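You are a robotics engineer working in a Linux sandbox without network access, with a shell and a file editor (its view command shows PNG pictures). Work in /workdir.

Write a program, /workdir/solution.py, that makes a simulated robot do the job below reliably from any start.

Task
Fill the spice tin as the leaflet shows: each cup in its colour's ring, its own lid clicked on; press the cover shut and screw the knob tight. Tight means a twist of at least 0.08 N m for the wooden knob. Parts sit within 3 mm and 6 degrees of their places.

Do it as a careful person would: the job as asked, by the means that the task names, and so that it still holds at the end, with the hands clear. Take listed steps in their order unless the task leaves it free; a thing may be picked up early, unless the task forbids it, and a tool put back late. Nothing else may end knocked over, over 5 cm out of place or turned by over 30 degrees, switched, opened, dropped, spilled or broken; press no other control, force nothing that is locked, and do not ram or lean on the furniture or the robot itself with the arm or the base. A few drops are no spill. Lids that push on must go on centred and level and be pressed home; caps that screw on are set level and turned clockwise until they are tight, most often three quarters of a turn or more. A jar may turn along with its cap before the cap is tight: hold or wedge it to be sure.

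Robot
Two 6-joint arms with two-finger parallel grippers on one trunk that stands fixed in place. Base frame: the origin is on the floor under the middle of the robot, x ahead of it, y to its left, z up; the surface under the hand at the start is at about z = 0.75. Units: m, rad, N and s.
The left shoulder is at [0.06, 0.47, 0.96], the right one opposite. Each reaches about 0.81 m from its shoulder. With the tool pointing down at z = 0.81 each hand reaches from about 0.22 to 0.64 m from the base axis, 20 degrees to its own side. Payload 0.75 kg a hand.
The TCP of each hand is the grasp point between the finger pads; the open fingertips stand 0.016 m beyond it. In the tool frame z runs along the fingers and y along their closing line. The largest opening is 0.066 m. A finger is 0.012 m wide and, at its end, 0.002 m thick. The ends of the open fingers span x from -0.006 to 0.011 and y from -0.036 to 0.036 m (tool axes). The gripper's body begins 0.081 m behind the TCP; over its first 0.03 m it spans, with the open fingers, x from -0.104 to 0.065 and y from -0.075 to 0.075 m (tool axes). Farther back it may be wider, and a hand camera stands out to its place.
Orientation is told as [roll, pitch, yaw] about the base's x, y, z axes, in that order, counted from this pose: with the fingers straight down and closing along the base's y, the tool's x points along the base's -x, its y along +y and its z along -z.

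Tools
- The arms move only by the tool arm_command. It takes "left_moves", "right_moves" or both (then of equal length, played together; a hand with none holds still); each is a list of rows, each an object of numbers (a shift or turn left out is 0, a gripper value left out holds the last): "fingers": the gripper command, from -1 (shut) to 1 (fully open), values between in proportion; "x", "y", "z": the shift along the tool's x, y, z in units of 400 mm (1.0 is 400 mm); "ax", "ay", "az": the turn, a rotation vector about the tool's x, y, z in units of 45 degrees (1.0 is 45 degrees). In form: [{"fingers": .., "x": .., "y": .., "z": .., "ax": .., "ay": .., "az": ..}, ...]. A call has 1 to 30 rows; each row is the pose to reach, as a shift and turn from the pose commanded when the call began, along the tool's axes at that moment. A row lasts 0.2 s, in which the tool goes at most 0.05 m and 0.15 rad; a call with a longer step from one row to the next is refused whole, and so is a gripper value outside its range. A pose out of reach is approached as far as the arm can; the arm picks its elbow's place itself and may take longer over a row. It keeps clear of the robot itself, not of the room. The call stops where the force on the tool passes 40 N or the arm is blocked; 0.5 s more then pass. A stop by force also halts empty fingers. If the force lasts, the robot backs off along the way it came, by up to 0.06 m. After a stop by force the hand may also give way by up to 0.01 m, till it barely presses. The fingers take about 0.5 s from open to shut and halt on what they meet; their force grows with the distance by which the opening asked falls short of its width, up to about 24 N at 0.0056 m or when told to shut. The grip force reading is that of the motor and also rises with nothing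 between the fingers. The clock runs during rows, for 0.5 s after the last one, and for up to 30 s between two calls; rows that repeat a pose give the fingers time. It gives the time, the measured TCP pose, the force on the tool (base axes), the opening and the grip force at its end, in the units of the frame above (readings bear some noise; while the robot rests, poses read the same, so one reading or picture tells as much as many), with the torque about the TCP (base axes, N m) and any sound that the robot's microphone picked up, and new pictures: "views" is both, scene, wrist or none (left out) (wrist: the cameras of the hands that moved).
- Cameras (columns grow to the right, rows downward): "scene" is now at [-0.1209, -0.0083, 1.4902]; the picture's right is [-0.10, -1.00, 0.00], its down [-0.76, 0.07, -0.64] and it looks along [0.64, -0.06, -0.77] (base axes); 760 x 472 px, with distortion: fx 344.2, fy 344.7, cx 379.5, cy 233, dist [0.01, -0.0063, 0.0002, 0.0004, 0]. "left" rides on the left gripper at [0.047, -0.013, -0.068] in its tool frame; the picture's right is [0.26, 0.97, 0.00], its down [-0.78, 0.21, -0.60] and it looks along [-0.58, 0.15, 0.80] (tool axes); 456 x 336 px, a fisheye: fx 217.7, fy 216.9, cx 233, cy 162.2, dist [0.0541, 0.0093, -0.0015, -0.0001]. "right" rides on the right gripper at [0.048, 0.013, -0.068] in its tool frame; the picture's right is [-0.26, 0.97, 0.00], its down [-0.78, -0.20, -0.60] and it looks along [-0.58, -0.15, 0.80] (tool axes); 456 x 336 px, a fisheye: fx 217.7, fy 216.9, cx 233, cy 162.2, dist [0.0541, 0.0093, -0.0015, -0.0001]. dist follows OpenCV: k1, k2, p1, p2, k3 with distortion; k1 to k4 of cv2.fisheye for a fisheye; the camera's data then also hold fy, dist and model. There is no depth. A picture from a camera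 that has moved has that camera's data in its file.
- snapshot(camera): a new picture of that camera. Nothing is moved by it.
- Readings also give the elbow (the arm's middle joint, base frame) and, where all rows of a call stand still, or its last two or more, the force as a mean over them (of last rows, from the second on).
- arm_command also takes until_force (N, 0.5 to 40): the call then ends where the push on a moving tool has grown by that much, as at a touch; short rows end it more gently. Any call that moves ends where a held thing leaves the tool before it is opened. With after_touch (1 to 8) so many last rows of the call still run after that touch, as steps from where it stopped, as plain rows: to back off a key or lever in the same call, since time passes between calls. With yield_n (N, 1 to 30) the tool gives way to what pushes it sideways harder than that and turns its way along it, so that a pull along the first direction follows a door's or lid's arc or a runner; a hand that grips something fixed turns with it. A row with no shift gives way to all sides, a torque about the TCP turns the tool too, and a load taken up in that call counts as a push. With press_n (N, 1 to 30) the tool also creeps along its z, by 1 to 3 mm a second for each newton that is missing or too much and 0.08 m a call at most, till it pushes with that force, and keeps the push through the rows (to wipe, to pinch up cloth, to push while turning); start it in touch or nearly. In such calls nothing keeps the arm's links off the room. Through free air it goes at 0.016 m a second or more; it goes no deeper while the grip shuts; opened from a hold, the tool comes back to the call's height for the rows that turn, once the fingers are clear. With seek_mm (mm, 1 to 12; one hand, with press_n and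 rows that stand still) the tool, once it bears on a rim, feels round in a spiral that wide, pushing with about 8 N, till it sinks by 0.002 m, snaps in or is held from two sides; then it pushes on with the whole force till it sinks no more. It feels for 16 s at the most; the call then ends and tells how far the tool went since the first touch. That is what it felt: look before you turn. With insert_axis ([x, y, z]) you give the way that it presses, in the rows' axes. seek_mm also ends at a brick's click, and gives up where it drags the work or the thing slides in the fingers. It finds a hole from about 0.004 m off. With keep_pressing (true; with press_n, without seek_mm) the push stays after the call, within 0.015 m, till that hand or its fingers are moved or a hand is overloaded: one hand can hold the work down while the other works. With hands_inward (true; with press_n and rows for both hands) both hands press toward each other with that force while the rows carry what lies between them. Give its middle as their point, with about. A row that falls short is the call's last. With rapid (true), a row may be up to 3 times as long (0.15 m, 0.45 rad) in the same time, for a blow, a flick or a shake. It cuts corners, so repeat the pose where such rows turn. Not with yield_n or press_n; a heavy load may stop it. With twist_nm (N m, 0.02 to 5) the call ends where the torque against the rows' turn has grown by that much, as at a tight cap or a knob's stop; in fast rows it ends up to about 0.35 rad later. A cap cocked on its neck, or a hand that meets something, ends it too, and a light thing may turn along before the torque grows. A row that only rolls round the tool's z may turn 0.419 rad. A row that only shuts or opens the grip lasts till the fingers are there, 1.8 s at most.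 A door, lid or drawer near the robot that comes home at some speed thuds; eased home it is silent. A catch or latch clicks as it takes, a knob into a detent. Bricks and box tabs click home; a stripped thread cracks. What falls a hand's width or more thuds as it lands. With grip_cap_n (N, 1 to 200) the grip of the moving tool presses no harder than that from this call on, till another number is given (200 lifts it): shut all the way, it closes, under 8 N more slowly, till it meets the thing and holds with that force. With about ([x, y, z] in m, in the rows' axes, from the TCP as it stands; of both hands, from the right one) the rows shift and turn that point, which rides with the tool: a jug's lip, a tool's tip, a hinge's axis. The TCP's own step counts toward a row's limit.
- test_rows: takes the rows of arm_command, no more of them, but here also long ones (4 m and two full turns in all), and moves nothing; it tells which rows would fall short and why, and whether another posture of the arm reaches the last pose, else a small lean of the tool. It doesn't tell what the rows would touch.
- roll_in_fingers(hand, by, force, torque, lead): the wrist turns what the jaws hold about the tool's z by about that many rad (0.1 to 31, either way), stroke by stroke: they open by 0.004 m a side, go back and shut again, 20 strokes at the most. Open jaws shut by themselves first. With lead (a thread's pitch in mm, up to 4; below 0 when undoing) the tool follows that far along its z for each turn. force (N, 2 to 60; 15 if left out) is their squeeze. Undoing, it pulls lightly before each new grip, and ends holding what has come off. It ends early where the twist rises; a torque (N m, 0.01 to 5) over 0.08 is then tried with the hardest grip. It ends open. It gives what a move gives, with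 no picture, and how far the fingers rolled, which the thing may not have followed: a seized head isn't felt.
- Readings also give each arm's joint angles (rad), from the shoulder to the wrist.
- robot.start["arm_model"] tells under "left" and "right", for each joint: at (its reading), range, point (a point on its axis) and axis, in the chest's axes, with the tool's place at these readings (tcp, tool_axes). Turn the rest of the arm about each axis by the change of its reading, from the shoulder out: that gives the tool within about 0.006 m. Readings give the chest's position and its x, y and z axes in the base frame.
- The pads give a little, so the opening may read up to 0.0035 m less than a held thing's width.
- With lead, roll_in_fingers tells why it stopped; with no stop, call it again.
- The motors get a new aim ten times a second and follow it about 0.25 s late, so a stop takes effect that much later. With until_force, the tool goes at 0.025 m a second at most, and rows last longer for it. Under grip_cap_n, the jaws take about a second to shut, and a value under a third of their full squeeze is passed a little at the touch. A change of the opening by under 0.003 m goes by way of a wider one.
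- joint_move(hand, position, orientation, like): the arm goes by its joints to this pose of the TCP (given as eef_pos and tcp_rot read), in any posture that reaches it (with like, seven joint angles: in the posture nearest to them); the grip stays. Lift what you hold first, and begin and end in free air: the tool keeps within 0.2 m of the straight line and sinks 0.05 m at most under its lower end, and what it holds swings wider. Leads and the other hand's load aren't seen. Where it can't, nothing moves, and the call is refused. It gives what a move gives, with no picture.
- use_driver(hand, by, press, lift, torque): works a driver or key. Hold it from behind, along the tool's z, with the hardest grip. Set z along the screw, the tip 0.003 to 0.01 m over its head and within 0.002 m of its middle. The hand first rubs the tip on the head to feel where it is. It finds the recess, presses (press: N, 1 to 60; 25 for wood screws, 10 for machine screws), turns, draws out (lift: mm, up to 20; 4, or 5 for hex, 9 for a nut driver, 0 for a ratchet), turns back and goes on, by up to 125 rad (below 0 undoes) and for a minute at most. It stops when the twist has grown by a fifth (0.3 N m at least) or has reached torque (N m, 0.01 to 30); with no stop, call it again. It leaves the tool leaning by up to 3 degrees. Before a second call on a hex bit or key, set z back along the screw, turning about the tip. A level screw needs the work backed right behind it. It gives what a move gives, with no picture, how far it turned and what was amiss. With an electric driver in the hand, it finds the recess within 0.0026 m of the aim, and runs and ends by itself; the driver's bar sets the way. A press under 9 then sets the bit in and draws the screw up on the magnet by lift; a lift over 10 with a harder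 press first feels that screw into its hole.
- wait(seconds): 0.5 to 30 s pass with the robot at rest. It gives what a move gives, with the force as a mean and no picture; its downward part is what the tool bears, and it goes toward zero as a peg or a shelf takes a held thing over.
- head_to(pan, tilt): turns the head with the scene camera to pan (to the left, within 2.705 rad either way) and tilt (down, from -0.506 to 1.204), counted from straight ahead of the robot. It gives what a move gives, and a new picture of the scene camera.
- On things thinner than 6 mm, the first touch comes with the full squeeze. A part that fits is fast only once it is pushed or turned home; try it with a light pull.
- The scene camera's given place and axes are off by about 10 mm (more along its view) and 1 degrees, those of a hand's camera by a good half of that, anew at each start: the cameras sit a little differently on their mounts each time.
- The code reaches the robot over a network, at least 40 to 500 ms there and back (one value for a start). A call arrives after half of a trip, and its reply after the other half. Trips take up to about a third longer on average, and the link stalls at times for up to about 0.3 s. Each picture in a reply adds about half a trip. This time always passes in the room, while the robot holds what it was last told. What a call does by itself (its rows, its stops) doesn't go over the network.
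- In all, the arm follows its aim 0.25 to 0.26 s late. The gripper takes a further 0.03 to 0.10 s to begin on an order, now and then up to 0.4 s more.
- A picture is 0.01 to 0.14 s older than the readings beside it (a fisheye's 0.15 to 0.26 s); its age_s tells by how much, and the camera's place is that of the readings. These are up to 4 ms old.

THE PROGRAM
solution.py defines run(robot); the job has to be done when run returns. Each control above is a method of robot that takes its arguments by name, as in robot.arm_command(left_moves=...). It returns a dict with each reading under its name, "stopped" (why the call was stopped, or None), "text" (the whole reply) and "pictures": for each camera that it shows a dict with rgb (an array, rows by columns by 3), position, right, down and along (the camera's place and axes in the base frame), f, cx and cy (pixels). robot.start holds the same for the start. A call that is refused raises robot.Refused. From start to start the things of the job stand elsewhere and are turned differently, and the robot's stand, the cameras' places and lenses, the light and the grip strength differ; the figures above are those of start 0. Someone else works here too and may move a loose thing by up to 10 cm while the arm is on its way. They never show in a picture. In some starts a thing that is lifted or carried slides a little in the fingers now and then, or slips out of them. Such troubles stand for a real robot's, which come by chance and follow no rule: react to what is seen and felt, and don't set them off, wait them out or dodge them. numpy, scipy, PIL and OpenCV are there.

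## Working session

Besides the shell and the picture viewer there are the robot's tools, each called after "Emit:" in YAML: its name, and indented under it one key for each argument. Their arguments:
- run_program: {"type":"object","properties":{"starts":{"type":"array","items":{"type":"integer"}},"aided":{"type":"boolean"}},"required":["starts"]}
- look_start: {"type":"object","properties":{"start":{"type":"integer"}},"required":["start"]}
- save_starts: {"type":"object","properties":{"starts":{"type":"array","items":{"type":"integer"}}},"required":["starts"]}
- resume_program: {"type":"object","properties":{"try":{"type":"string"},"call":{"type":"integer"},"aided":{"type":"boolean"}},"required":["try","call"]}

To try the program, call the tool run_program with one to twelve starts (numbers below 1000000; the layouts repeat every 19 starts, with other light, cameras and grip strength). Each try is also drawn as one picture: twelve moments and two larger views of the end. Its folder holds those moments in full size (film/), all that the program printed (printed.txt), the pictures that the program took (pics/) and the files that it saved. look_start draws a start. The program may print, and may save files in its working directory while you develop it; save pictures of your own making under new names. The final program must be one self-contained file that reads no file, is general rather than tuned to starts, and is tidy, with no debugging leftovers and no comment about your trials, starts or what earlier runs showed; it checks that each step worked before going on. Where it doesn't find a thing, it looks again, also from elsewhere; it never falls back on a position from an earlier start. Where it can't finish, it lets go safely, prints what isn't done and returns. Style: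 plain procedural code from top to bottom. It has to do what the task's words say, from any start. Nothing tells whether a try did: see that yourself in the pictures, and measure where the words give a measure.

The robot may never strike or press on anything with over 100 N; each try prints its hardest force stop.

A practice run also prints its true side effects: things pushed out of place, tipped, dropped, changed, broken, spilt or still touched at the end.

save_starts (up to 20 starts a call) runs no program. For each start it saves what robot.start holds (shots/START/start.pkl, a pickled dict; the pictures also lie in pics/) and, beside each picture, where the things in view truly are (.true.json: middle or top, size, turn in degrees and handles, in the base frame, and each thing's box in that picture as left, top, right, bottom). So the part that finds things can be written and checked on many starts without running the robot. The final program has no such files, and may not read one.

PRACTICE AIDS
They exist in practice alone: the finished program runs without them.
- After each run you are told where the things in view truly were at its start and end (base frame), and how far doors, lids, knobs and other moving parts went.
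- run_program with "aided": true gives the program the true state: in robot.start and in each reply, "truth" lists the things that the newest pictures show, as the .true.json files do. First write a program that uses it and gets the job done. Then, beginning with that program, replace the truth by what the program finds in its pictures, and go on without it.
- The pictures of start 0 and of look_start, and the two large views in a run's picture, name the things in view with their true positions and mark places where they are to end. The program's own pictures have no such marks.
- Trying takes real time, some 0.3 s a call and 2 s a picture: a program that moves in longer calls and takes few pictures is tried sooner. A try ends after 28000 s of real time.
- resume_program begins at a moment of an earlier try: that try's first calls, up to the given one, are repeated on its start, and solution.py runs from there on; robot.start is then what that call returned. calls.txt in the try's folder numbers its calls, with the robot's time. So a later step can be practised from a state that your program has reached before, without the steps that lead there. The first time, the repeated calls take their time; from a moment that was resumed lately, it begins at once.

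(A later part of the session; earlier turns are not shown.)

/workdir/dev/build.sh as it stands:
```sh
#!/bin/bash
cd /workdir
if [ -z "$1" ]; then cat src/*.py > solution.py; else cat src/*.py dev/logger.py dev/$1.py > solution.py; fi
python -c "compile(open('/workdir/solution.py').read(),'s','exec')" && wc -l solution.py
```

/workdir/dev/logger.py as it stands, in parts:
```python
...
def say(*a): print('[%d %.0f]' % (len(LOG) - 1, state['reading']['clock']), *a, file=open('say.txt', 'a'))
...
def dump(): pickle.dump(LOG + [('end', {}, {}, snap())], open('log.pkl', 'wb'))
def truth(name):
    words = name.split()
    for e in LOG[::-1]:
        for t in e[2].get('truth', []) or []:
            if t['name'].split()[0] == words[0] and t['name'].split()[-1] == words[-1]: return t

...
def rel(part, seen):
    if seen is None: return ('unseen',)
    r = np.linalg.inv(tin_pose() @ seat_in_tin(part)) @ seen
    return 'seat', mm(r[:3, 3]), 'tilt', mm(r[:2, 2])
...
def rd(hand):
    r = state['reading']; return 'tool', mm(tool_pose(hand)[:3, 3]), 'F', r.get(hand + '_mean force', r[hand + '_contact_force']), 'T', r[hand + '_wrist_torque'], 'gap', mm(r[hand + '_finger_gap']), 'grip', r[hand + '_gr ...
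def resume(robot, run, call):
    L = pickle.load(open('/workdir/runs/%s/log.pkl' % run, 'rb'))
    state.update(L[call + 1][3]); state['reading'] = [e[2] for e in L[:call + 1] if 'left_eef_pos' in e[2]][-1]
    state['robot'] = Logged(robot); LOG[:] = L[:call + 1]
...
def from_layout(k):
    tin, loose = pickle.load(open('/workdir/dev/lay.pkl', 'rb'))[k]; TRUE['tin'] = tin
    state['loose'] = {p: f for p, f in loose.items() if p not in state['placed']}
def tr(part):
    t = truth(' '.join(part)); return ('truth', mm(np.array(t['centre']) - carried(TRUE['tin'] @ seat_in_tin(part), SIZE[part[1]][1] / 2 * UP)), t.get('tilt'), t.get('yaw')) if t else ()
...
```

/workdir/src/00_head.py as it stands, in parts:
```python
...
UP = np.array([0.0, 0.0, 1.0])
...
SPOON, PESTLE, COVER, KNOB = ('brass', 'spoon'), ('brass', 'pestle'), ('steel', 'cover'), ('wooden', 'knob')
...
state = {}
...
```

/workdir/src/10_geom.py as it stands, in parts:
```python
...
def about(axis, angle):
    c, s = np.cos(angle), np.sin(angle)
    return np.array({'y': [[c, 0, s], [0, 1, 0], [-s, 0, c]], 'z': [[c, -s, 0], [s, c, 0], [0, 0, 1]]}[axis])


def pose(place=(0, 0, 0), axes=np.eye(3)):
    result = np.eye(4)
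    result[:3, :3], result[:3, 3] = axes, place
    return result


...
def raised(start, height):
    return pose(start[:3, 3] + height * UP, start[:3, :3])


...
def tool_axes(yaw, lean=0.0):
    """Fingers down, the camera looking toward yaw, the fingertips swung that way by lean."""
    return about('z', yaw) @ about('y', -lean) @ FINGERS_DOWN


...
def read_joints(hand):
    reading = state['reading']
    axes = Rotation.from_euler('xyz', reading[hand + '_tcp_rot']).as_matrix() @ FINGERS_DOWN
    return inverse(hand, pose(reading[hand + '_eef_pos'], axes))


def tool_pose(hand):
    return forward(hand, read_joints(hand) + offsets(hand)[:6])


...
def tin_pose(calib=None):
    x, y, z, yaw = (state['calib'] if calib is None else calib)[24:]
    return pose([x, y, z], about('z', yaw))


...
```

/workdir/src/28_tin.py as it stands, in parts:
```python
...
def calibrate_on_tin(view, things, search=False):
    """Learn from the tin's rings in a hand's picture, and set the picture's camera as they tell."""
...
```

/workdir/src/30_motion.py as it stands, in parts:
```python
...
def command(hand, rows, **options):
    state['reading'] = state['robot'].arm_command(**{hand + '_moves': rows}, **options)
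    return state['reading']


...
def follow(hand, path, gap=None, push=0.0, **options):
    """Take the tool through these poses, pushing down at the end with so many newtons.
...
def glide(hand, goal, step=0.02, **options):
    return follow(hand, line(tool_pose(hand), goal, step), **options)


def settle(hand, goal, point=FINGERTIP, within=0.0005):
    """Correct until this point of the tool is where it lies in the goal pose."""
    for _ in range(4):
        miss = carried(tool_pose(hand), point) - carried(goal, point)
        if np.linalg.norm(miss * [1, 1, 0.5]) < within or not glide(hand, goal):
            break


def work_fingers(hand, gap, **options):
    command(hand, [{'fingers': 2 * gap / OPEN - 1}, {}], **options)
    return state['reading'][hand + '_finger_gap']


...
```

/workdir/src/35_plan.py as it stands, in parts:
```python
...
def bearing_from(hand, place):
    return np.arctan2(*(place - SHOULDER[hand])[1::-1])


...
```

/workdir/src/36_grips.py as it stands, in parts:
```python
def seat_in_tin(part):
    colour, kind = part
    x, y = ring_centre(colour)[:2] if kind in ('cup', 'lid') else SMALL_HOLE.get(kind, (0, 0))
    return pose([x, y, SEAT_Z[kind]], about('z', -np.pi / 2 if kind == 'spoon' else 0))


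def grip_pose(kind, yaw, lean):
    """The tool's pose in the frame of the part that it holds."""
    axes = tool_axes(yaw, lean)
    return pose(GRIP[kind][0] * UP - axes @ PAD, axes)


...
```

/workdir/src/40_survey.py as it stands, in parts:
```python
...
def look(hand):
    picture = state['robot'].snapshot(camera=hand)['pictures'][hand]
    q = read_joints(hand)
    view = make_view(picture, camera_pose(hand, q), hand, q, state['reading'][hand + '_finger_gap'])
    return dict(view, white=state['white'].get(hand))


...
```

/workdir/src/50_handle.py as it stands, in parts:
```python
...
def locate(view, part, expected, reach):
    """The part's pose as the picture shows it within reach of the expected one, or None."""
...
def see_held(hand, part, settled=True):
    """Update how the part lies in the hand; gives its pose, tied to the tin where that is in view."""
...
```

View /workdir/pics/a.png

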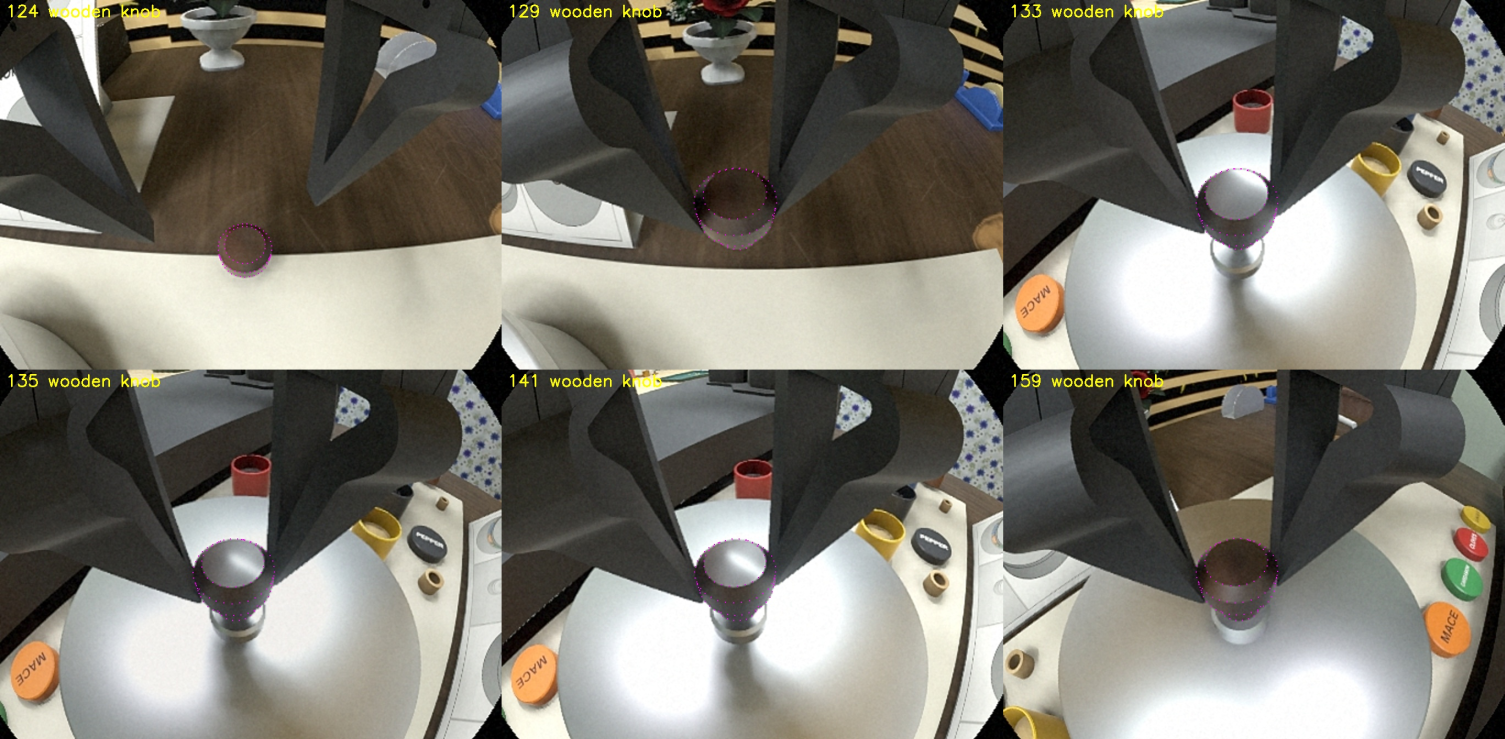

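```bash
cd /workdir; cat > dev/e14.py <<'E'
def run(robot):
    try:
        resume(robot, '022_start1', 158); from_layout(1)
        part = KNOB; hand = 'right'
        goal = tin_pose() @ seat_in_tin(part); b = bearing_from(hand, goal[:3, 3])
        seen = see_held(hand, part)
        for stroke in range(8):
            glide(hand, tool_pose(hand))
            work_fingers(hand, 0.042)
            at = pose(seen[:3, 3])
            follow(hand, [at @ grip_pose('knob', y, 0) for y in np.linspace(b - 1.5, b + 1.5, 24)])
            v = look(hand); calibrate_on_tin(v, {part: seen}); s = locate(v, part, at, 0.002); say('FREE', *rel(part, s), *tr(part))
            settle(hand, at @ grip_pose('knob', b + 1.5, 0))
            work_fingers(hand, 0); state['held'] = np.linalg.inv(tool_pose(hand)) @ at
            seen = see_held(hand, part, settled=False); say('  gripped', *rel(part, seen), *rd(hand))
            for k in range(2):
                ok = follow(hand, [at @ grip_pose('knob', y, 0) for y in np.linspace(b + 1.5 - 1.5 * k, b - 1.5 * k, 14)], push=3, twist_nm=0.15)
                seen = see_held(hand, part); say('  => turn', ok, *rel(part, seen), *rd(hand), read_joints(hand)[5])
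                if not ok: return
    finally:
        dump()
E
dev/build.sh e14
```

```text
1143 solution.py
```

Emit:
resume_program:
  try: "022_start1"
  call: 158
  aided: true

```text
start 1: the program ran to its end; ended at 286 s after 55 calls; force stops 0; side effects: spice knob is still touched; picture: runs/023_start1/film.png
truly, at the start (base frame, m): green spice cup middle [0.31, 0.261, 0.779], turned -139.0 degrees; brown spice cup middle [0.435, 0.419, 0.777], turned 111.0 degrees; yellow spice cup middle [0.39, 0.16, 0.779], turned -90.0 degrees; red spice cup middle [0.23, 0.16, 0.779], turned -90.0 degrees; blue spice cup middle [0.39, 0.34, 0.779], turned -90.0 degrees; orange spice cup middle [0.307, 0.189, 0.779], turned -90.0 degrees; black spice cup middle [0.39, 0.25, 0.779], turned -90.0 degrees; brass spice spoon middle [0.47, 0.34, 0.786], turned -90.0 degrees; brass pestle middle [0.47, 0.16, 0.787], turned -90.0 degrees; green cup lid middle [0.23, -0.23, 0.764], turned -90.0 degrees; brown cup lid middle [0.23, 0.25, 0.764], turned -90.0 degrees; yellow cup lid middle [0.23, -0.39, 0.764], turned -90.0 degrees; red cup lid middle [0.23, -0.31, 0.764], turned -90.0 degrees; blue cup lid middle [0.288, 0.39, 0.764], turned 75.0 degrees; orange cup lid middle [0.23, -0.15, 0.764], turned -90.0 degrees; black cup lid middle [0.457, 0.222, 0.764], turned 8.0 degrees
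truly, at the end (base frame, m): green spice cup middle [0.31, 0.261, 0.779], turned -139.0 degrees; brown spice cup middle [0.435, 0.42, 0.777], turned 110.0 degrees; yellow spice cup middle [0.39, 0.16, 0.779], turned -90.0 degrees; red spice cup middle [0.23, 0.16, 0.779], turned -90.0 degrees; blue spice cup middle [0.39, 0.34, 0.779], turned -90.0 degrees; orange spice cup middle [0.307, 0.189, 0.779], turned -90.0 degrees; black spice cup middle [0.39, 0.25, 0.779], turned -90.0 degrees; green cup lid middle [0.23, -0.23, 0.764], turned -90.0 degrees; brown cup lid middle [0.23, 0.25, 0.764], turned -90.0 degrees; yellow cup lid middle [0.23, -0.39, 0.764], turned -90.0 degrees; red cup lid middle [0.23, -0.31, 0.764], turned -90.0 degrees; blue cup lid middle [0.288, 0.39, 0.764], turned 75.0 degrees; orange cup lid middle [0.23, -0.15, 0.764], turned -90.0 degrees; black cup lid middle [0.457, 0.222, 0.764], turned 8.0 degrees; tin cover middle [0.349, -0.011, 0.833], turned -179.0 degrees; wooden knob middle [0.349, -0.011, 0.86], turned -174.0 degrees
```

```bash
cd /workdir; grep -v "in hand\|  held\|  tin " runs/023*/say.txt; cat runs/023*/printed.txt | tail
```

```text
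[163 212]   locate ('wooden', 'knob') True 0.77 64 moved [ 1.2 -0.8  0.5] tilt [-4.1 14.3] vs truth [ 0.1 -2.1  1.1] 0
[163 212] FREE seat [0.4 0.3 7.8] tilt [-4.2 14.3] truth [0.  0.  7.5] 0 -18.0
[169 218]   gripped seat [0.4 0.4 8.1] tilt [-4.5 10.3] tool [347.4 -10.  879.6] F [0.83, 1.91, -1.07] T [0.04, -0.13, -0.06] gap 28.4 grip 33.1
[171 222]   => turn True seat [-0.3  0.4  7.7] tilt [10.1 -0.5] tool [350.9  -9.5 879.4] F [-2.0, -3.3, 7.9] T [-0.35, -0.03, 0.09] gap 28.4 grip 32.9 0.056459503108176934
[173 226]   => turn True seat [-0.8  1.4  7.2] tilt [  2.9 -14.3] tool [351.9 -13.  878.8] F [3.6, 7.3, 3.7] T [-0.1, -0.05, 0.09] gap 28.4 grip 33.5 1.5532093799236677
[177 234]   locate ('wooden', 'knob') True 0.78 72 moved [ 1.3 -1.   0.1] tilt [-5.  3.] vs truth [ 0.1 -2.1  0.6] 0
[177 234] FREE seat [0.5 0.5 7.3] tilt [-5.  3.] truth [0.  0.  7.5] 0 170.0
[183 240]   gripped seat [0.6 0.3 7.5] tilt [-13.    5.7] tool [346.  -11.3 875.4] F [2.54, 4.96, -0.69] T [0.16, -0.03, -0.01] gap 28.4 grip 32.9
[185 244]   => turn True seat [-1.2 -0.4  7.8] tilt [ 2.7 22.1] tool [350.3  -9.5 874.9] F [-3.1, -5.9, 1.0] T [-0.06, 0.06, 0.12] gap 28.4 grip 32.5 0.054322079574919746
[187 248]   => turn True seat [-1.4  1.1  6.9] tilt [21.5  8.4] tool [351.8 -13.4 874.6] F [7.3, 10.3, -1.2] T [0.28, -0.04, 0.08] gap 28.4 grip 33.5 1.5531809149576825
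[191 256]   locate ('wooden', 'knob') True 0.74 69 moved [ 1.8 -0.7 -0. ] tilt [-5.   7.8] vs truth [ 1.  -1.2  1.2] 0
[191 256] FREE seat [0.5 0.5 6.9] tilt [-5.1  7.7] truth [-1.  -1.   6.5] 0 -2.0
[197 262]   gripped seat [0.6 0.2 7.3] tilt [-9.7 11. ] tool [347.  -10.7 877.6] F [-6.02, -10.41, -0.08] T [0.03, -0.08, -0.01] gap 28.4 grip 33.3
[199 267]   => turn True seat [-1.5 -0.2  7.4] tilt [ 9.2 11.2] tool [349.8 -10.1 877.4] F [-6.5, -11.3, 1.4] T [-0.01, -0.32, 0.14] gap 28.4 grip 32.9 0.051829889500680806
[201 271]   => turn True seat [-1.5  1.2  6.6] tilt [10.4 -2.7] tool [350.  -13.9 877.2] F [5.8, 9.3, 2.0] T [-0.23, 0.23, 0.14] gap 28.4 grip 32.6 1.5565231721908956
[205 279]   locate ('wooden', 'knob') True 0.77 71 moved [ 1.5 -0.6 -0.3] tilt [-1.9  8.7] vs truth [ 1.5 -1.3  0.7] 0
[205 279] FREE seat [0.  0.6 6.3] tilt [-1.9  8.7] truth [-2.  -1.   6.5] 0 -174.0
[211 285]   gripped seat [0.4 0.3 6.6] tilt [-8.9  9.1] tool [346.1 -10.1 876.5] F [-4.19, -6.51, 1.21] T [-0.06, -0.05, -0.02] gap 28.6 grip 33.4
[212 285]    ! arm_command stopped in row 3 (right hand): the torque grew by the amount asked; the commanded pose is now the measured one stopped in row 3 (right hand): the torque grew by the amount asked; the commanded pose is now the measured one
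[213 286]   => turn False seat [0.5 0.4 6.5] tilt [-11.9   2.6] tool [346.  -10.3 876.5] F [-3.1, -4.0, -1.4] T [0.02, -0.07, -0.12] gap 28.6 grip 32.9 -1.4336504009050928
```

```bash
cd /workdir; cat > dev/e15.py <<'E'
def run(robot):
    try:
        resume(robot, '023_start1', 204); from_layout(1)
        part = KNOB; hand = 'right'
        for k in range(5):
            goal = tin_pose() @ seat_in_tin(part); b = bearing_from(hand, goal[:3, 3])
            v = look(hand); calibrate_on_tin(v, {part: raised(goal, 0.005)}); goal = tin_pose() @ seat_in_tin(part)
            s = locate(v, part, raised(goal, 0.006 - 0.002 * k), 0.002); say('FREE', *rel(part, s), *tr(part), read_joints(hand))
            g = pose(s[:3, 3] + (0.0185 + 0.0117) * UP, tool_axes(b))
            glide(hand, g, gap=0.04); settle(hand, g, np.zeros(3))
            say('before', *rd(hand))
            r = state['robot'].roll_in_fingers(hand=hand, by=20, force=15, torque=0.12, lead=0.8); state['reading'] = r
            say('after', *rd(hand), read_joints(hand), [k for k in r if not k.startswith(('left', 'right'))])
            state['slack'][hand] = np.zeros(6)
    finally:
        dump()
E
dev/build.sh e15
```

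```text
1138 solution.py
```

Emit:
resume_program:
  try: "023_start1"
  call: 204
  aided: true

```text
start 1: the program ran to its end; ended at 575 s after 33 calls; force stops 0; side effects: none; picture: runs/024_start1/film.png
truly, at the start (base frame, m): green spice cup middle [0.31, 0.261, 0.779], turned -139.0 degrees; brown spice cup middle [0.435, 0.419, 0.777], turned 111.0 degrees; yellow spice cup middle [0.39, 0.16, 0.779], turned -90.0 degrees; red spice cup middle [0.23, 0.16, 0.779], turned -90.0 degrees; blue spice cup middle [0.39, 0.34, 0.779], turned -90.0 degrees; orange spice cup middle [0.307, 0.189, 0.779], turned -90.0 degrees; black spice cup middle [0.39, 0.25, 0.779], turned -90.0 degrees; brass spice spoon middle [0.47, 0.34, 0.786], turned -90.0 degrees; brass pestle middle [0.47, 0.16, 0.787], turned -90.0 degrees; green cup lid middle [0.23, -0.23, 0.764], turned -90.0 degrees; brown cup lid middle [0.23, 0.25, 0.764], turned -90.0 degrees; yellow cup lid middle [0.23, -0.39, 0.764], turned -90.0 degrees; red cup lid middle [0.23, -0.31, 0.764], turned -90.0 degrees; blue cup lid middle [0.288, 0.39, 0.764], turned 75.0 degrees; orange cup lid middle [0.23, -0.15, 0.764], turned -90.0 degrees; black cup lid middle [0.457, 0.222, 0.764], turned 8.0 degrees
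truly, at the end (base frame, m): green spice cup middle [0.31, 0.261, 0.779], turned -139.0 degrees; brown spice cup middle [0.435, 0.42, 0.777], turned 110.0 degrees; yellow spice cup middle [0.39, 0.16, 0.779], turned -90.0 degrees; red spice cup middle [0.23, 0.16, 0.779], turned -90.0 degrees; blue spice cup middle [0.39, 0.34, 0.779], turned -90.0 degrees; orange spice cup middle [0.307, 0.189, 0.779], turned -90.0 degrees; black spice cup middle [0.39, 0.25, 0.779], turned -90.0 degrees; green cup lid middle [0.23, -0.23, 0.764], turned -90.0 degrees; brown cup lid middle [0.23, 0.25, 0.764], turned -90.0 degrees; yellow cup lid middle [0.23, -0.39, 0.764], turned -90.0 degrees; red cup lid middle [0.23, -0.31, 0.764], turned -90.0 degrees; blue cup lid middle [0.288, 0.39, 0.764], turned 75.0 degrees; orange cup lid middle [0.23, -0.15, 0.764], turned -90.0 degrees; black cup lid middle [0.457, 0.222, 0.764], turned 8.0 degrees; tin cover middle [0.35, -0.016, 0.833], turned 179.0 degrees; wooden knob middle [0.35, -0.016, 0.858], turned -154.0 degrees
```

```bash
cd /workdir; grep -v "in hand\|  held\|  locate" runs/024*/say.txt; cat runs/024*/printed.txt | tail
```

```text
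[205 279]   tin right True 0.86 72 [-1.2 -1.   0.1 -0.4  0.5 -0. ]
[205 279] FREE seat [0.1 0.5 6.3] tilt [-2.5  5.8] truth [-2.  -1.   6.5] 0 -174.0 [ 1.0151  0.7478  1.0301  0.0018  1.3544 -1.4352]
[210 287] before tool [349.7 -13.2 876.5] F [7.1, 11.2, -0.9] T [-0.06, 0.06, -0.09] gap 40.3 grip 0.1
[211 287]    ! roll_in_fingers None fingers rolled: 2.845 | strokes: 4
[211 346] after tool [352.4 -12.6 846.2] F [-2.93, -1.23, 2.69] T [0.06, 0.01, -0.08] gap 66.0 grip 0.1 [0.9946 0.7803 1.0803 0.0268 1.261  3.0594] ['stopped', 'text', 'clock', 'chest position', 'chest axes', 'head pan, tilt', 'fingers rolled', 'strokes', 'truth', 'pictures']
[212 346]   tin right True 0.61 53 [ 1.  -0.8  0.9 -0.5  0.1  0. ]
[212 346] FREE seat [0.6 0.  4.9] tilt [-1.8 -1.6] truth [ 0.  -3.   5.5] 0 24.0 [0.9946 0.7803 1.0803 0.0268 1.261  3.0594]
[217 357] before tool [348.9 -15.3 872.2] F [8.3, 12.4, -0.9] T [-0.03, 0.09, 0.06] gap 40.0 grip 0.0
[218 357]    ! roll_in_fingers None fingers rolled: 2.67 | strokes: 5
[218 424] after tool [342.7 -10.4 846.6] F [-1.48, 1.77, 4.1] T [-0.04, -0.11, 0.0] gap 65.6 grip 0.1 [1.0064 0.7777 1.0843 0.0413 1.2735 3.0612] ['stopped', 'text', 'clock', 'chest position', 'chest axes', 'head pan, tilt', 'fingers rolled', 'strokes', 'truth', 'pictures']
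[219 424]   tin right False 0.27 20 [-0.3  0.   0.8 -0.2  0.5  0. ]
[219 424] FREE seat [ 1.1 -4.9  5.5] tilt [ 3.  -6.6] truth [ 1.  -8.   5.5] 0 -126.0 [1.0064 0.7777 1.0843 0.0413 1.2735 3.0612]
[224 435] before tool [350.6 -19.5 874.8] F [-3.4, -6.3, 0.9] T [0.06, 0.01, 0.1] gap 39.6 grip 0.0
[225 435]    ! roll_in_fingers the twist at the wrist rose to the torque asked for fingers rolled: 3.543 | strokes: 4 | stopped: the twist at the wrist rose to the torque asked for
[225 495] after tool [350.4 -15.2 856.4] F [0.08, 0.79, 0.17] T [-0.04, -0.02, -0.06] gap 65.3 grip 0.1 [1.0017 0.7699 1.0644 0.0077 1.3056 2.1986] ['stopped', 'text', 'clock', 'chest position', 'chest axes', 'head pan, tilt', 'fingers rolled', 'strokes', 'truth', 'pictures']
[226 495]   tin right False 0.13 10 [ 1.  -0.8  1.5 -1.1 -1.4  0.1]
[226 495] FREE seat [ 1.4 -3.3  4.9] tilt [ 1.6 -4.3] truth [ 2.  -6.   4.5] 0 41.0 [1.0017 0.7699 1.0644 0.0077 1.3056 2.1986]
[229 502] before tool [351.1 -16.4 874.7] F [6.8, 10.6, -0.8] T [-0.12, 0.01, 0.08] gap 40.3 grip 0.1
[230 502]    ! roll_in_fingers the twist at the wrist rose to the torque asked for fingers rolled: 0.332 | strokes: 2 | stopped: the twist at the wrist rose to the torque asked for
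[230 516] after tool [350.9 -16.7 874.8] F [1.58, 2.52, 0.55] T [-0.06, 0.08, 0.06] gap 44.7 grip 0.1 [0.9999 0.7396 1.0575 0.0061 1.3337 0.8204] ['stopped', 'text', 'clock', 'chest position', 'chest axes', 'head pan, tilt', 'fingers rolled', 'strokes', 'truth', 'pictures']
[231 516]   tin right False 0.29 24 [-0.  -0.1 -0.  -0.1  0.  -0. ]
[231 516] FREE seat [-1.  -4.5  4.9] tilt [10.4  3.6] truth [ 0.  -6.   4.5] 0 23.0 [0.9999 0.7396 1.0575 0.0061 1.3337 0.8204]
[236 523] before tool [348.4 -18.4 873.8] F [-4.9, -8.4, -1.0] T [0.05, -0.13, 0.04] gap 39.6 grip 0.1
[237 523]    ! roll_in_fingers the twist at the wrist rose to the torque asked for fingers rolled: 3.089 | strokes: 4 | stopped: the twist at the wrist rose to the torque asked for
[237 575] after tool [351.3 -16.3 856.6] F [0.18, 0.79, -0.01] T [0.02, -0.1, -0.09] gap 65.6 grip 0.0 [0.9932 0.772  1.06   0.0239 1.3126 0.6812] ['stopped', 'text', 'clock', 'chest position', 'chest axes', 'head pan, tilt', 'fingers rolled', 'strokes', 'truth', 'pictures']
```

```bash
cd /workdir; cat > dev/e15.py <<'E'
def run(robot):
    try:
        resume(robot, '023_start1', 204); from_layout(1)
        part = KNOB; hand = 'right'; h = 0.0065
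        for k in range(12):
            goal = tin_pose() @ seat_in_tin(part); b = bearing_from(hand, goal[:3, 3])
            now = b - read_joints(hand)[5]
            def at(yaw, h): return pose(goal[:3, 3] + (h + 0.0185 + 0.0117) * UP, tool_axes(yaw))
            follow(hand, [at(y, h) for y in np.linspace(now, b + 2.7, int(abs(b + 2.7 - now) / 0.14) + 2)] + [at(b + 2.6, h)], gap=0.042)
            v = look(hand); calibrate_on_tin(v, {part: raised(goal, h)}); goal = tin_pose() @ seat_in_tin(part)
            s = locate(v, part, raised(goal, h), 0.002); say('FREE', *rel(part, s), *tr(part))
            h = (s - goal)[2, 3]; goal[:2, 3] = s[:2, 3]
            settle(hand, at(b + 2.55, h), np.zeros(3))
            work_fingers(hand, 0, grip_cap_n=12); say('  gripped', *rd(hand))
            t = tool_pose(hand)
            for j in range(2):
                ok = follow(hand, [raised(t, -a * 0.001 / 6.28) @ pose(axes=about('z', a)) for a in np.linspace(2.6 * j, 2.6 * j + 2.6, 20)[1:]], push=2, twist_nm=0.15)
                say('  => turn', ok, *rd(hand), read_joints(hand)[5])
                if not ok: return
            h -= 0.0008
            glide(hand, tool_pose(hand)); work_fingers(hand, 0.042)
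    finally:
        dump()
E
dev/build.sh e15
```

```text
1145 solution.py
```

Emit:
resume_program:
  try: "023_start1"
  call: 204
  aided: true

```text
start 1: the program ran to its end; ended at 439 s after 66 calls; force stops 0; side effects: none; picture: runs/025_start1/film.png
truly, at the start (base frame, m): green spice cup middle [0.31, 0.261, 0.779], turned -139.0 degrees; brown spice cup middle [0.435, 0.419, 0.777], turned 111.0 degrees; yellow spice cup middle [0.39, 0.16, 0.779], turned -90.0 degrees; red spice cup middle [0.23, 0.16, 0.779], turned -90.0 degrees; blue spice cup middle [0.39, 0.34, 0.779], turned -90.0 degrees; orange spice cup middle [0.307, 0.189, 0.779], turned -90.0 degrees; black spice cup middle [0.39, 0.25, 0.779], turned -90.0 degrees; brass spice spoon middle [0.47, 0.34, 0.786], turned -90.0 degrees; brass pestle middle [0.47, 0.16, 0.787], turned -90.0 degrees; green cup lid middle [0.23, -0.23, 0.764], turned -90.0 degrees; brown cup lid middle [0.23, 0.25, 0.764], turned -90.0 degrees; yellow cup lid middle [0.23, -0.39, 0.764], turned -90.0 degrees; red cup lid middle [0.23, -0.31, 0.764], turned -90.0 degrees; blue cup lid middle [0.288, 0.39, 0.764], turned 75.0 degrees; orange cup lid middle [0.23, -0.15, 0.764], turned -90.0 degrees; black cup lid middle [0.457, 0.222, 0.764], turned 8.0 degrees
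truly, at the end (base frame, m): green spice cup middle [0.31, 0.261, 0.779], turned -139.0 degrees; brown spice cup middle [0.435, 0.42, 0.777], turned 110.0 degrees; yellow spice cup middle [0.39, 0.16, 0.779], turned -90.0 degrees; red spice cup middle [0.23, 0.16, 0.779], turned -90.0 degrees; blue spice cup middle [0.39, 0.34, 0.779], turned -90.0 degrees; orange spice cup middle [0.307, 0.189, 0.779], turned -90.0 degrees; black spice cup middle [0.39, 0.25, 0.779], turned -90.0 degrees; green cup lid middle [0.23, -0.23, 0.764], turned -90.0 degrees; brown cup lid middle [0.23, 0.25, 0.764], turned -90.0 degrees; yellow cup lid middle [0.23, -0.39, 0.764], turned -90.0 degrees; red cup lid middle [0.23, -0.31, 0.764], turned -90.0 degrees; blue cup lid middle [0.288, 0.39, 0.764], turned 75.0 degrees; orange cup lid middle [0.23, -0.15, 0.764], turned -90.0 degrees; black cup lid middle [0.457, 0.222, 0.764], turned 8.0 degrees; tin cover middle [0.349, 0.002, 0.833], turned -178.0 degrees; wooden knob middle [0.349, 0.002, 0.856], turned 164.0 degrees
```

```bash
cd /workdir; grep -v "in hand\|  held\|  locate" runs/025*/say.txt; cat runs/025*/printed.txt | tail
```

```text
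[206 282]   tin right True 0.82 70 [-1.  -0.5  0.3 -0.5  1.4 -0. ]
[206 282] FREE seat [0.2 0.9 6.3] tilt [-6.7  0.4] truth [-2.  -1.   6.5] 0 -174.0
[209 287]   gripped tool [350.2 -11.9 876.9] F [-4.64, -8.36, 0.52] T [0.12, -0.1, 0.08] gap 28.8 grip 9.5
[210 293]   => turn True tool [346.7 -13.5 872.7] F [-4.6, -7.7, 2.0] T [-0.1, 0.02, 0.08] gap 28.8 grip 10.2 0.10348005639256401
[211 298]   => turn True tool [348.2 -10.3 872.6] F [-0.6, -0.1, 0.9] T [0.02, -0.11, 0.07] gap 28.8 grip 9.5 2.7021966334480156
[216 311]   tin right True 0.82 68 [-0.9 -0.7  0.2 -0.5  1.2  0. ]
[216 311] FREE seat [0.3 1.  5.5] tilt [-9.6 -1.9] truth [-2.  -2.   5.5] 0 -104.0
[221 317]   gripped tool [348.  -12.8 875. ] F [4.51, 6.54, -1.07] T [0.15, -0.04, 0.02] gap 28.8 grip 10.0
[222 322]   => turn True tool [347.9 -13.3 874.3] F [0.3, 0.3, 4.8] T [0.01, 0.15, 0.09] gap 28.8 grip 10.2 0.10741249137112069
[223 327]   => turn True tool [348.1 -13.7 872.4] F [0.8, 2.8, 6.9] T [-0.12, 0.09, 0.08] gap 28.8 grip 9.8 2.705735587562647
[228 339]   tin right True 0.80 69 [-0.8 -1.   0.  -0.7  1.   0. ]
[228 339] FREE seat [0.1 0.6 4.6] tilt [-8.7 -2.4] truth [-2.  -2.   4.5] 0 -38.0
[233 346]   gripped tool [350.  -12.8 876.1] F [-1.61, -1.52, -1.08] T [0.12, -0.1, -0.05] gap 28.6 grip 9.5
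[234 354]   => turn True tool [347.1 -14.4 874.2] F [-4.8, -6.6, 3.2] T [0.03, -0.03, 0.12] gap 28.8 grip 10.6 0.10205917338535933
[235 358]   => turn True tool [348.7 -11.  873.8] F [-0.4, 0.6, 1.9] T [0.17, -0.12, 0.12] gap 28.8 grip 9.4 2.6989268325510034
[240 371]   tin right True 0.82 67 [-0.4 -1.2  0.2 -0.8  0.9  0. ]
[240 371] FREE seat [0.3 0.8 4. ] tilt [-9.1  0. ] truth [-1.  -2.   3.5] 0 29.0
[245 377]   gripped tool [350.6 -12.2 874.1] F [2.8, 4.09, -0.12] T [0.12, -0.16, 0.12] gap 28.8 grip 9.9
[246 381]   => turn True tool [347.9 -13.9 872.6] F [-6.2, -9.9, 2.5] T [0.1, -0.04, 0.15] gap 28.8 grip 9.9 0.10538964769132468
[247 386]   => turn True tool [348.9 -11.  872. ] F [2.5, 4.3, 4.2] T [-0.09, 0.06, 0.1] gap 28.8 grip 9.6 2.7024468674806488
[252 398]   tin right True 0.82 69 [ 0.  -0.2  0.  -0.1  0.2  0. ]
[252 398] FREE seat [0.5 1.  3.1] tilt [-11.3  -2.4] truth [-1.  -1.   2.5] 0 96.0
[257 404]   gripped tool [350.2 -11.8 874.8] F [1.16, 1.53, -1.65] T [0.08, -0.14, 0.0] gap 28.8 grip 10.0
[258 411]   => turn True tool [348.6 -12.7 872.5] F [0.1, 0.7, 8.3] T [-0.19, 0.13, 0.07] gap 28.8 grip 10.3 0.10547670641011085
[259 416]   => turn True tool [349.2 -10.6 871.7] F [2.3, 1.1, 6.1] T [-0.08, 0.08, 0.18] gap 28.8 grip 10.2 2.7053395502216935
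[264 428]   tin right True 0.81 65 [ 0.3  0.6  0.2  0.2 -0.  -0. ]
[264 428] FREE seat [0.5 1.2 2.3] tilt [-9.2 -2.8] truth [0.  0.  2.5] 0 166.0
[269 434]   gripped tool [352.2  -9.5 876.1] F [-2.23, -4.43, -1.02] T [-0.03, 0.05, 0.1] gap 28.8 grip 9.8
[270 434]    ! arm_command stopped in row 14 (right hand): the held thing left the tool; the commanded pose is now the measured one stopped in row 14 (right hand): the held thing left the tool; the commanded pose is now the measured one
[270 439]   => turn False tool [358.2 -15.9 874.4] F [-2.9, -3.1, -0.3] T [0.05, -0.09, -0.07] gap 0.0 grip 18.6 -1.0555529010404643
```

```bash
cd /workdir; cat > dev/e15.py <<'E'
def run(robot):
    try:
        resume(robot, '025_start1', 251); from_layout(1)
        part = KNOB; hand = 'right'; h = 0.003
        goal = tin_pose() @ seat_in_tin(part); b = bearing_from(hand, goal[:3, 3])
        def at(yaw, h): return pose(goal[:3, 3] + (h + 0.010 + 0.0117) * UP, tool_axes(yaw))
        def yaws():
            state['robot'].snapshot(camera='right'); state['robot'].snapshot(camera='scene')
            return [(truth(n) or {}).get(k) for n in ('wooden knob', 'tin cover') for k in ('yaw', 'centre')]
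        v = look(hand); calibrate_on_tin(v, {part: raised(goal, h)}); goal = tin_pose() @ seat_in_tin(part)
        s = locate(v, part, raised(goal, h), 0.002); say('FREE', *rel(part, s), *tr(part))
        h = (s - goal)[2, 3]; goal[:2, 3] = s[:2, 3]
        glide(hand, at(b + 2.55, h)); settle(hand, at(b + 2.55, h), np.zeros(3))
        work_fingers(hand, 0, grip_cap_n=200); say('  gripped', *rd(hand), yaws())
        for k in range(40):
            a = 0.8 if k < 5 else 0.1
            n = 4 if k < 5 else 1
            r = command(hand, [{'az': a * (i + 1) / n / (np.pi / 4)} for i in range(n)] + [{'az': a / (np.pi / 4)}] * 2)
            say('  => turn', *rd(hand), read_joints(hand)[5], yaws() if k % 2 == 0 else '')
            if read_joints(hand)[5] > 3.0: break
        work_fingers(hand, 0.042); say('open', *rd(hand), yaws())
    finally:
        dump()
E
dev/build.sh e15
```

```text
1145 solution.py
```

Emit:
resume_program:
  try: "025_start1"
  call: 251
  aided: true

```text
start 1: the program ran to its end; ended at 437 s after 52 calls; force stops 0; side effects: none; picture: runs/026_start1/film.png
truly, at the start (base frame, m): green spice cup middle [0.31, 0.261, 0.779], turned -139.0 degrees; brown spice cup middle [0.435, 0.419, 0.777], turned 111.0 degrees; yellow spice cup middle [0.39, 0.16, 0.779], turned -90.0 degrees; red spice cup middle [0.23, 0.16, 0.779], turned -90.0 degrees; blue spice cup middle [0.39, 0.34, 0.779], turned -90.0 degrees; orange spice cup middle [0.307, 0.189, 0.779], turned -90.0 degrees; black spice cup middle [0.39, 0.25, 0.779], turned -90.0 degrees; brass spice spoon middle [0.47, 0.34, 0.786], turned -90.0 degrees; brass pestle middle [0.47, 0.16, 0.787], turned -90.0 degrees; green cup lid middle [0.23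, -0.23, 0.764], turned -90.0 degrees; brown cup lid middle [0.23, 0.25, 0.764], turned -90.0 degrees; yellow cup lid middle [0.23, -0.39, 0.764], turned -90.0 degrees; red cup lid middle [0.23, -0.31, 0.764], turned -90.0 degrees; blue cup lid middle [0.288, 0.39, 0.764], turned 75.0 degrees; orange cup lid middle [0.23, -0.15, 0.764], turned -90.0 degrees; black cup lid middle [0.457, 0.222, 0.764], turned 8.0 degrees
truly, at the end (base frame, m): green spice cup middle [0.31, 0.261, 0.779], turned -139.0 degrees; brown spice cup middle [0.435, 0.42, 0.777], turned 110.0 degrees; yellow spice cup middle [0.39, 0.16, 0.779], turned -90.0 degrees; red spice cup middle [0.23, 0.16, 0.779], turned -90.0 degrees; blue spice cup middle [0.39, 0.34, 0.779], turned -90.0 degrees; orange spice cup middle [0.307, 0.189, 0.779], turned -90.0 degrees; black spice cup middle [0.39, 0.25, 0.779], turned -90.0 degrees; green cup lid middle [0.23, -0.23, 0.764], turned -90.0 degrees; brown cup lid middle [0.23, 0.25, 0.764], turned -90.0 degrees; yellow cup lid middle [0.23, -0.39, 0.764], turned -90.0 degrees; red cup lid middle [0.23, -0.31, 0.764], turned -90.0 degrees; blue cup lid middle [0.288, 0.39, 0.764], turned 75.0 degrees; orange cup lid middle [0.23, -0.15, 0.764], turned -90.0 degrees; black cup lid middle [0.457, 0.222, 0.764], turned 8.0 degrees; tin cover middle [0.348, -0.015, 0.833], turned 177.0 degrees; wooden knob middle [0.348, -0.015, 0.856], turned 148.0 degrees
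```

```bash
cd /workdir; grep -v "in hand\|  held\|  locate" runs/026*/say.txt; cat runs/026*/printed.txt | tail
```

```text
[252 398]   tin right True 0.80 67 [ 0.  -0.2  0.  -0.1  0.2  0. ]
[252 398] FREE seat [0.5 1.  3.1] tilt [-11.4  -1.4] truth [-1.  -1.   2.5] 0 96.0
[260 405]   gripped tool [349.9 -12.2 864.5] F [3.55, 5.69, -0.28] T [0.1, -0.02, 0.08] gap 28.4 grip 32.6 [96.0, [0.349, -0.011, 0.856], -179.0, [0.349, -0.011, 0.833]]
[263 407]   => turn tool [350.1 -13.2 864.1] F [2.92, 4.18, 0.05] T [-0.07, -0.02, 0.12] gap 28.4 grip 33.0 -1.697414073541981 [51.0, [0.349, -0.011, 0.856], -179.0, [0.349, -0.011, 0.833]]
[264 409]   => turn tool [349.8 -13.4 864. ] F [4.55, 7.11, -0.23] T [-0.12, -0.06, 0.1] gap 28.2 grip 32.7 -0.9003896465738097 
[267 411]   => turn tool [348.9 -13.3 864. ] F [-0.99, -1.39, -0.06] T [0.04, -0.2, 0.15] gap 28.2 grip 32.4 -0.09912528551555043 [-40.0, [0.35, -0.011, 0.856], -180.0, [0.35, -0.011, 0.833]]
[268 413]   => turn tool [348.8 -13.3 863.9] F [1.71, 2.65, 0.14] T [-0.18, 0.03, 0.1] gap 28.2 grip 33.0 0.7081177320519279 
[271 415]   => turn tool [348.7 -13.1 863.8] F [1.75, 2.09, 0.15] T [-0.01, -0.03, 0.08] gap 27.9 grip 32.9 1.5053947181575718 [-132.0, [0.35, -0.012, 0.856], -180.0, [0.35, -0.012, 0.833]]
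[272 416]   => turn tool [348.8 -13.  863.8] F [2.31, 3.71, 0.2] T [-0.03, 0.0, 0.08] gap 27.9 grip 32.7 1.603071323661947 
[275 417]   => turn tool [349.  -12.8 863.7] F [6.25, 10.0, -0.11] T [-0.31, 0.12, 0.1] gap 28.4 grip 32.7 1.7052871903927966 [-143.0, [0.35, -0.012, 0.856], -180.0, [0.35, -0.012, 0.833]]
[276 419]   => turn tool [349.  -12.8 863.7] F [3.46, 4.41, -0.14] T [-0.3, 0.16, 0.08] gap 28.4 grip 32.9 1.8039641499291674 
[279 420]   => turn tool [348.9 -13.1 863.8] F [1.64, 3.41, -0.19] T [-0.11, 0.02, 0.1] gap 28.4 grip 32.8 1.9053546891445812 [-154.0, [0.35, -0.013, 0.856], 180.0, [0.35, -0.013, 0.833]]
[280 422]   => turn tool [349.  -13.  863.7] F [2.47, 3.9, -0.03] T [-0.1, 0.05, 0.09] gap 28.4 grip 32.9 2.002963483606318 
[283 423]   => turn tool [349.  -13.3 863.7] F [0.78, 0.47, -0.37] T [0.31, -0.17, 0.08] gap 28.4 grip 33.0 2.1109582027138214 [-166.0, [0.35, -0.013, 0.856], 180.0, [0.35, -0.013, 0.833]]
[284 424]   => turn tool [349.  -13.4 863.6] F [4.78, 6.6, -0.29] T [-0.1, 0.07, 0.1] gap 28.4 grip 33.6 2.204952789403332 
[287 426]   => turn tool [349.1 -13.4 863.7] F [5.06, 6.6, 0.33] T [-0.21, 0.19, 0.1] gap 28.4 grip 32.6 2.3042605661539906 [-177.0, [0.35, -0.013, 0.856], 180.0, [0.35, -0.013, 0.833]]
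[288 427]   => turn tool [349.2 -13.3 863.7] F [4.54, 6.66, -0.07] T [-0.19, 0.19, 0.11] gap 28.4 grip 33.2 2.4041583043159442 
[291 428]   => turn tool [349.4 -13.3 863.6] F [4.76, 6.54, -0.12] T [-0.17, 0.17, 0.09] gap 28.4 grip 32.8 2.5039500759104336 [172.0, [0.35, -0.013, 0.856], 180.0, [0.35, -0.013, 0.833]]
[292 430]   => turn tool [349.1 -13.9 863.8] F [1.7, 2.6, -0.64] T [0.16, -0.14, 0.17] gap 28.4 grip 32.9 2.6093565604008386 
[295 431]   => turn tool [349.2 -13.8 863.7] F [3.59, 4.8, 0.18] T [-0.12, 0.18, 0.2] gap 28.4 grip 33.0 2.7045003735276456 [161.0, [0.35, -0.014, 0.856], 179.0, [0.35, -0.014, 0.833]]
[296 432]   => turn tool [349.3 -13.8 863.7] F [4.64, 6.47, 0.24] T [-0.14, 0.15, 0.19] gap 28.4 grip 33.2 2.801986951338328 
[299 434]   => turn tool [349.5 -13.7 863.6] F [3.7, 4.97, -0.28] T [-0.09, 0.11, 0.32] gap 28.4 grip 33.1 2.904073270550982 [151.0, [0.35, -0.013, 0.856], 179.0, [0.35, -0.013, 0.833]]
[300 435]   => turn tool [348.4 -14.7 864. ] F [-1.38, -2.55, -0.68] T [-0.11, -0.08, 0.1] gap 28.4 grip 33.3 3.004421276780928 
[303 436] open tool [348.4 -14.5 864.3] F [-1.23, -2.34, -2.96] T [-0.05, -0.01, 0.1] gap 42.2 grip 0.1 [148.0, [0.348, -0.015, 0.856], 177.0, [0.348, -0.015, 0.833]]
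```

```bash
cd /workdir; for d in runs/007_* runs/010_* runs/02[0-6]*; do echo $d $(ls -l --time-style=+%T -tr $d $d/pics | awk 'NF>6{print $6}' | sort | sed -n '1p;$p' | tr '\n' ' ') $(tail -1 $d/calls.txt) $(ls $d/pics | wc -l); done; ls -l --time-style=+%T runs/025_start1/*.jpg runs/025_start1/log.pkl
```

```text
runs/007_start0 00:00:00 00:54:27 3 8.8 s snapshot 8
runs/007_start1 00:00:00 00:52:31 3 7.9 s snapshot 8
runs/007_start10 00:00:00 00:52:36 3 7.8 s snapshot 8
runs/007_start11 00:00:00 00:53:37 3 8.1 s snapshot 8
runs/007_start2 00:00:00 00:52:37 3 8.1 s snapshot 8
runs/007_start3 00:00:00 00:53:41 3 8.8 s snapshot 8
runs/007_start4 00:00:00 00:54:35 3 8.6 s snapshot 8
runs/007_start5 00:00:00 00:53:35 3 8.5 s snapshot 8
runs/007_start6 00:00:00 00:53:38 3 7.8 s snapshot 8
runs/007_start7 00:00:00 00:54:36 3 8.2 s snapshot 8
runs/007_start8 00:00:00 00:52:38 3 7.4 s snapshot 8
runs/007_start9 00:00:00 00:54:32 3 8.3 s snapshot 8
runs/010_start22 00:00:00 01:13:32 32 74.6 s snapshot 36
runs/010_start24 00:00:00 01:13:30 32 69.7 s snapshot 36
runs/010_start31 00:00:00 01:13:36 33 78.3 s snapshot 36
runs/010_start33 00:00:00 01:13:24 32 65.4 s snapshot 36
runs/010_start34 00:00:00 01:14:04 32 69.7 s snapshot 36
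runs/020_start1 00:00:00 02:15:35 87 126.9 s snapshot 46
runs/021_start1 00:00:00 02:19:05 123 163.6 s snapshot 32
runs/022_start1 00:00:00 02:29:13 159 204.2 s snapshot 36
runs/023_start1 00:00:00 02:33:51 213 286.1 s snapshot 32
runs/024_start1 00:00:00 02:45:09 237 575.2 s roll_in_fingers 10
runs/025_start1 00:00:00 03:27:53 270 439.0 s arm_command 12
runs/026_start1 00:00:00 03:35:52 303 436.7 s snapshot 50
-rw-r--r-- 1 agent agent 46727620 03:27:27 runs/025_start1/log.pkl
-rw-r--r-- 1 agent agent   138047 03:22:45 runs/025_start1/o0206.jpg
-rw-r--r-- 1 agent agent   138429 03:23:45 runs/025_start1/o0216.jpg
-rw-r--r-- 1 agent agent   137602 03:24:31 runs/025_start1/o0228.jpg
-rw-r--r-- 1 agent agent   136291 03:25:30 runs/025_start1/o0240.jpg
-rw-r--r-- 1 agent agent   138761 03:26:14 runs/025_start1/o0252.jpg
-rw-r--r-- 1 agent agent   137063 03:27:10 runs/025_start1/o0264.jpg
```

```bash
cd /workdir; cat > dev/e15.py <<'E'
def run(robot):
    try:
        resume(robot, '025_start1', 251); from_layout(1)
        part = KNOB; hand = 'right'; h = 0.003
        goal = tin_pose() @ seat_in_tin(part); b = bearing_from(hand, goal[:3, 3])
        def at(yaw, h): return pose(goal[:3, 3] + (h + 0.010 + 0.0117) * UP, tool_axes(yaw))
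        def yaws():
            state['robot'].snapshot(camera='right')
            return [(truth(n) or {}).get(k) for n in ('wooden knob', 'tin cover') for k in ('yaw', 'centre')]
        v = look(hand); calibrate_on_tin(v, {part: raised(goal, h)}); goal = tin_pose() @ seat_in_tin(part)
        s = locate(v, part, raised(goal, h), 0.002); say('FREE', *rel(part, s), *tr(part))
        h = (s - goal)[2, 3]; goal[:2, 3] = s[:2, 3]
        glide(hand, at(b + 2.55, h))
        work_fingers(hand, 0, grip_cap_n=200); say('  gripped', *rd(hand), yaws())
        command(hand, [{'az': 0.4 * (i + 1) / (np.pi / 4)} for i in range(9)]); t = tool_pose(hand)
        ok = follow(hand, [t @ pose(axes=about('z', a)) for a in np.arange(1, 20) * 0.1], push=4, twist_nm=0.12)
        say('  => turn', ok, *rd(hand), read_joints(hand)[5], yaws())
        work_fingers(hand, 0.042); say('open', *rd(hand), yaws())
        command(hand, [{'az': -0.4 * (i + 1) / (np.pi / 4)} for i in range(6)])
        work_fingers(hand, 0); say('  gripped', *rd(hand), yaws())
        glide(hand, tool_pose(hand), push=15)
        for k in range(12):
            r = command(hand, [{'az': 0.1 / (np.pi / 4)}] * 3)
            say('  => turn', *rd(hand), read_joints(hand)[5], yaws() if k % 2 == 0 else '')
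        work_fingers(hand, 0.042); say('open', *rd(hand), yaws())
    finally:
        dump()
E
dev/build.sh e15
```

```text
1149 solution.py
```

Emit:
resume_program:
  try: "025_start1"
  call: 251
  aided: true

```text
start 1: the program ran to its end; ended at 431 s after 33 calls; force stops 0; side effects: spice cover is still touched; picture: runs/027_start1/film.png
truly, at the start (base frame, m): green spice cup middle [0.31, 0.261, 0.779], turned -139.0 degrees; brown spice cup middle [0.435, 0.419, 0.777], turned 111.0 degrees; yellow spice cup middle [0.39, 0.16, 0.779], turned -90.0 degrees; red spice cup middle [0.23, 0.16, 0.779], turned -90.0 degrees; blue spice cup middle [0.39, 0.34, 0.779], turned -90.0 degrees; orange spice cup middle [0.307, 0.189, 0.779], turned -90.0 degrees; black spice cup middle [0.39, 0.25, 0.779], turned -90.0 degrees; brass spice spoon middle [0.47, 0.34, 0.786], turned -90.0 degrees; brass pestle middle [0.47, 0.16, 0.787], turned -90.0 degrees; green cup lid middle [0.23, -0.23, 0.764], turned -90.0 degrees; brown cup lid middle [0.23, 0.25, 0.764], turned -90.0 degrees; yellow cup lid middle [0.23, -0.39, 0.764], turned -90.0 degrees; red cup lid middle [0.23, -0.31, 0.764], turned -90.0 degrees; blue cup lid middle [0.288, 0.39, 0.764], turned 75.0 degrees; orange cup lid middle [0.23, -0.15, 0.764], turned -90.0 degrees; black cup lid middle [0.457, 0.222, 0.764], turned 8.0 degrees
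truly, at the end (base frame, m): green spice cup middle [0.31, 0.261, 0.779], turned -139.0 degrees; brown spice cup middle [0.435, 0.42, 0.777], turned 110.0 degrees; yellow spice cup middle [0.39, 0.16, 0.779], turned -90.0 degrees; red spice cup middle [0.23, 0.16, 0.779], turned -90.0 degrees; blue spice cup middle [0.39, 0.34, 0.779], turned -90.0 degrees; orange spice cup middle [0.307, 0.189, 0.779], turned -90.0 degrees; black spice cup middle [0.39, 0.25, 0.779], turned -90.0 degrees; green cup lid middle [0.23, -0.23, 0.764], turned -90.0 degrees; brown cup lid middle [0.23, 0.25, 0.764], turned -90.0 degrees; yellow cup lid middle [0.23, -0.39, 0.764], turned -90.0 degrees; red cup lid middle [0.23, -0.31, 0.764], turned -90.0 degrees; blue cup lid middle [0.288, 0.39, 0.764], turned 75.0 degrees; orange cup lid middle [0.23, -0.15, 0.764], turned -90.0 degrees; black cup lid middle [0.457, 0.222, 0.764], turned 8.0 degrees; tin cover middle [0.349, -0.011, 0.833], turned 177.0 degrees; wooden knob middle [0.349, -0.011, 0.856], turned 149.0 degrees
```

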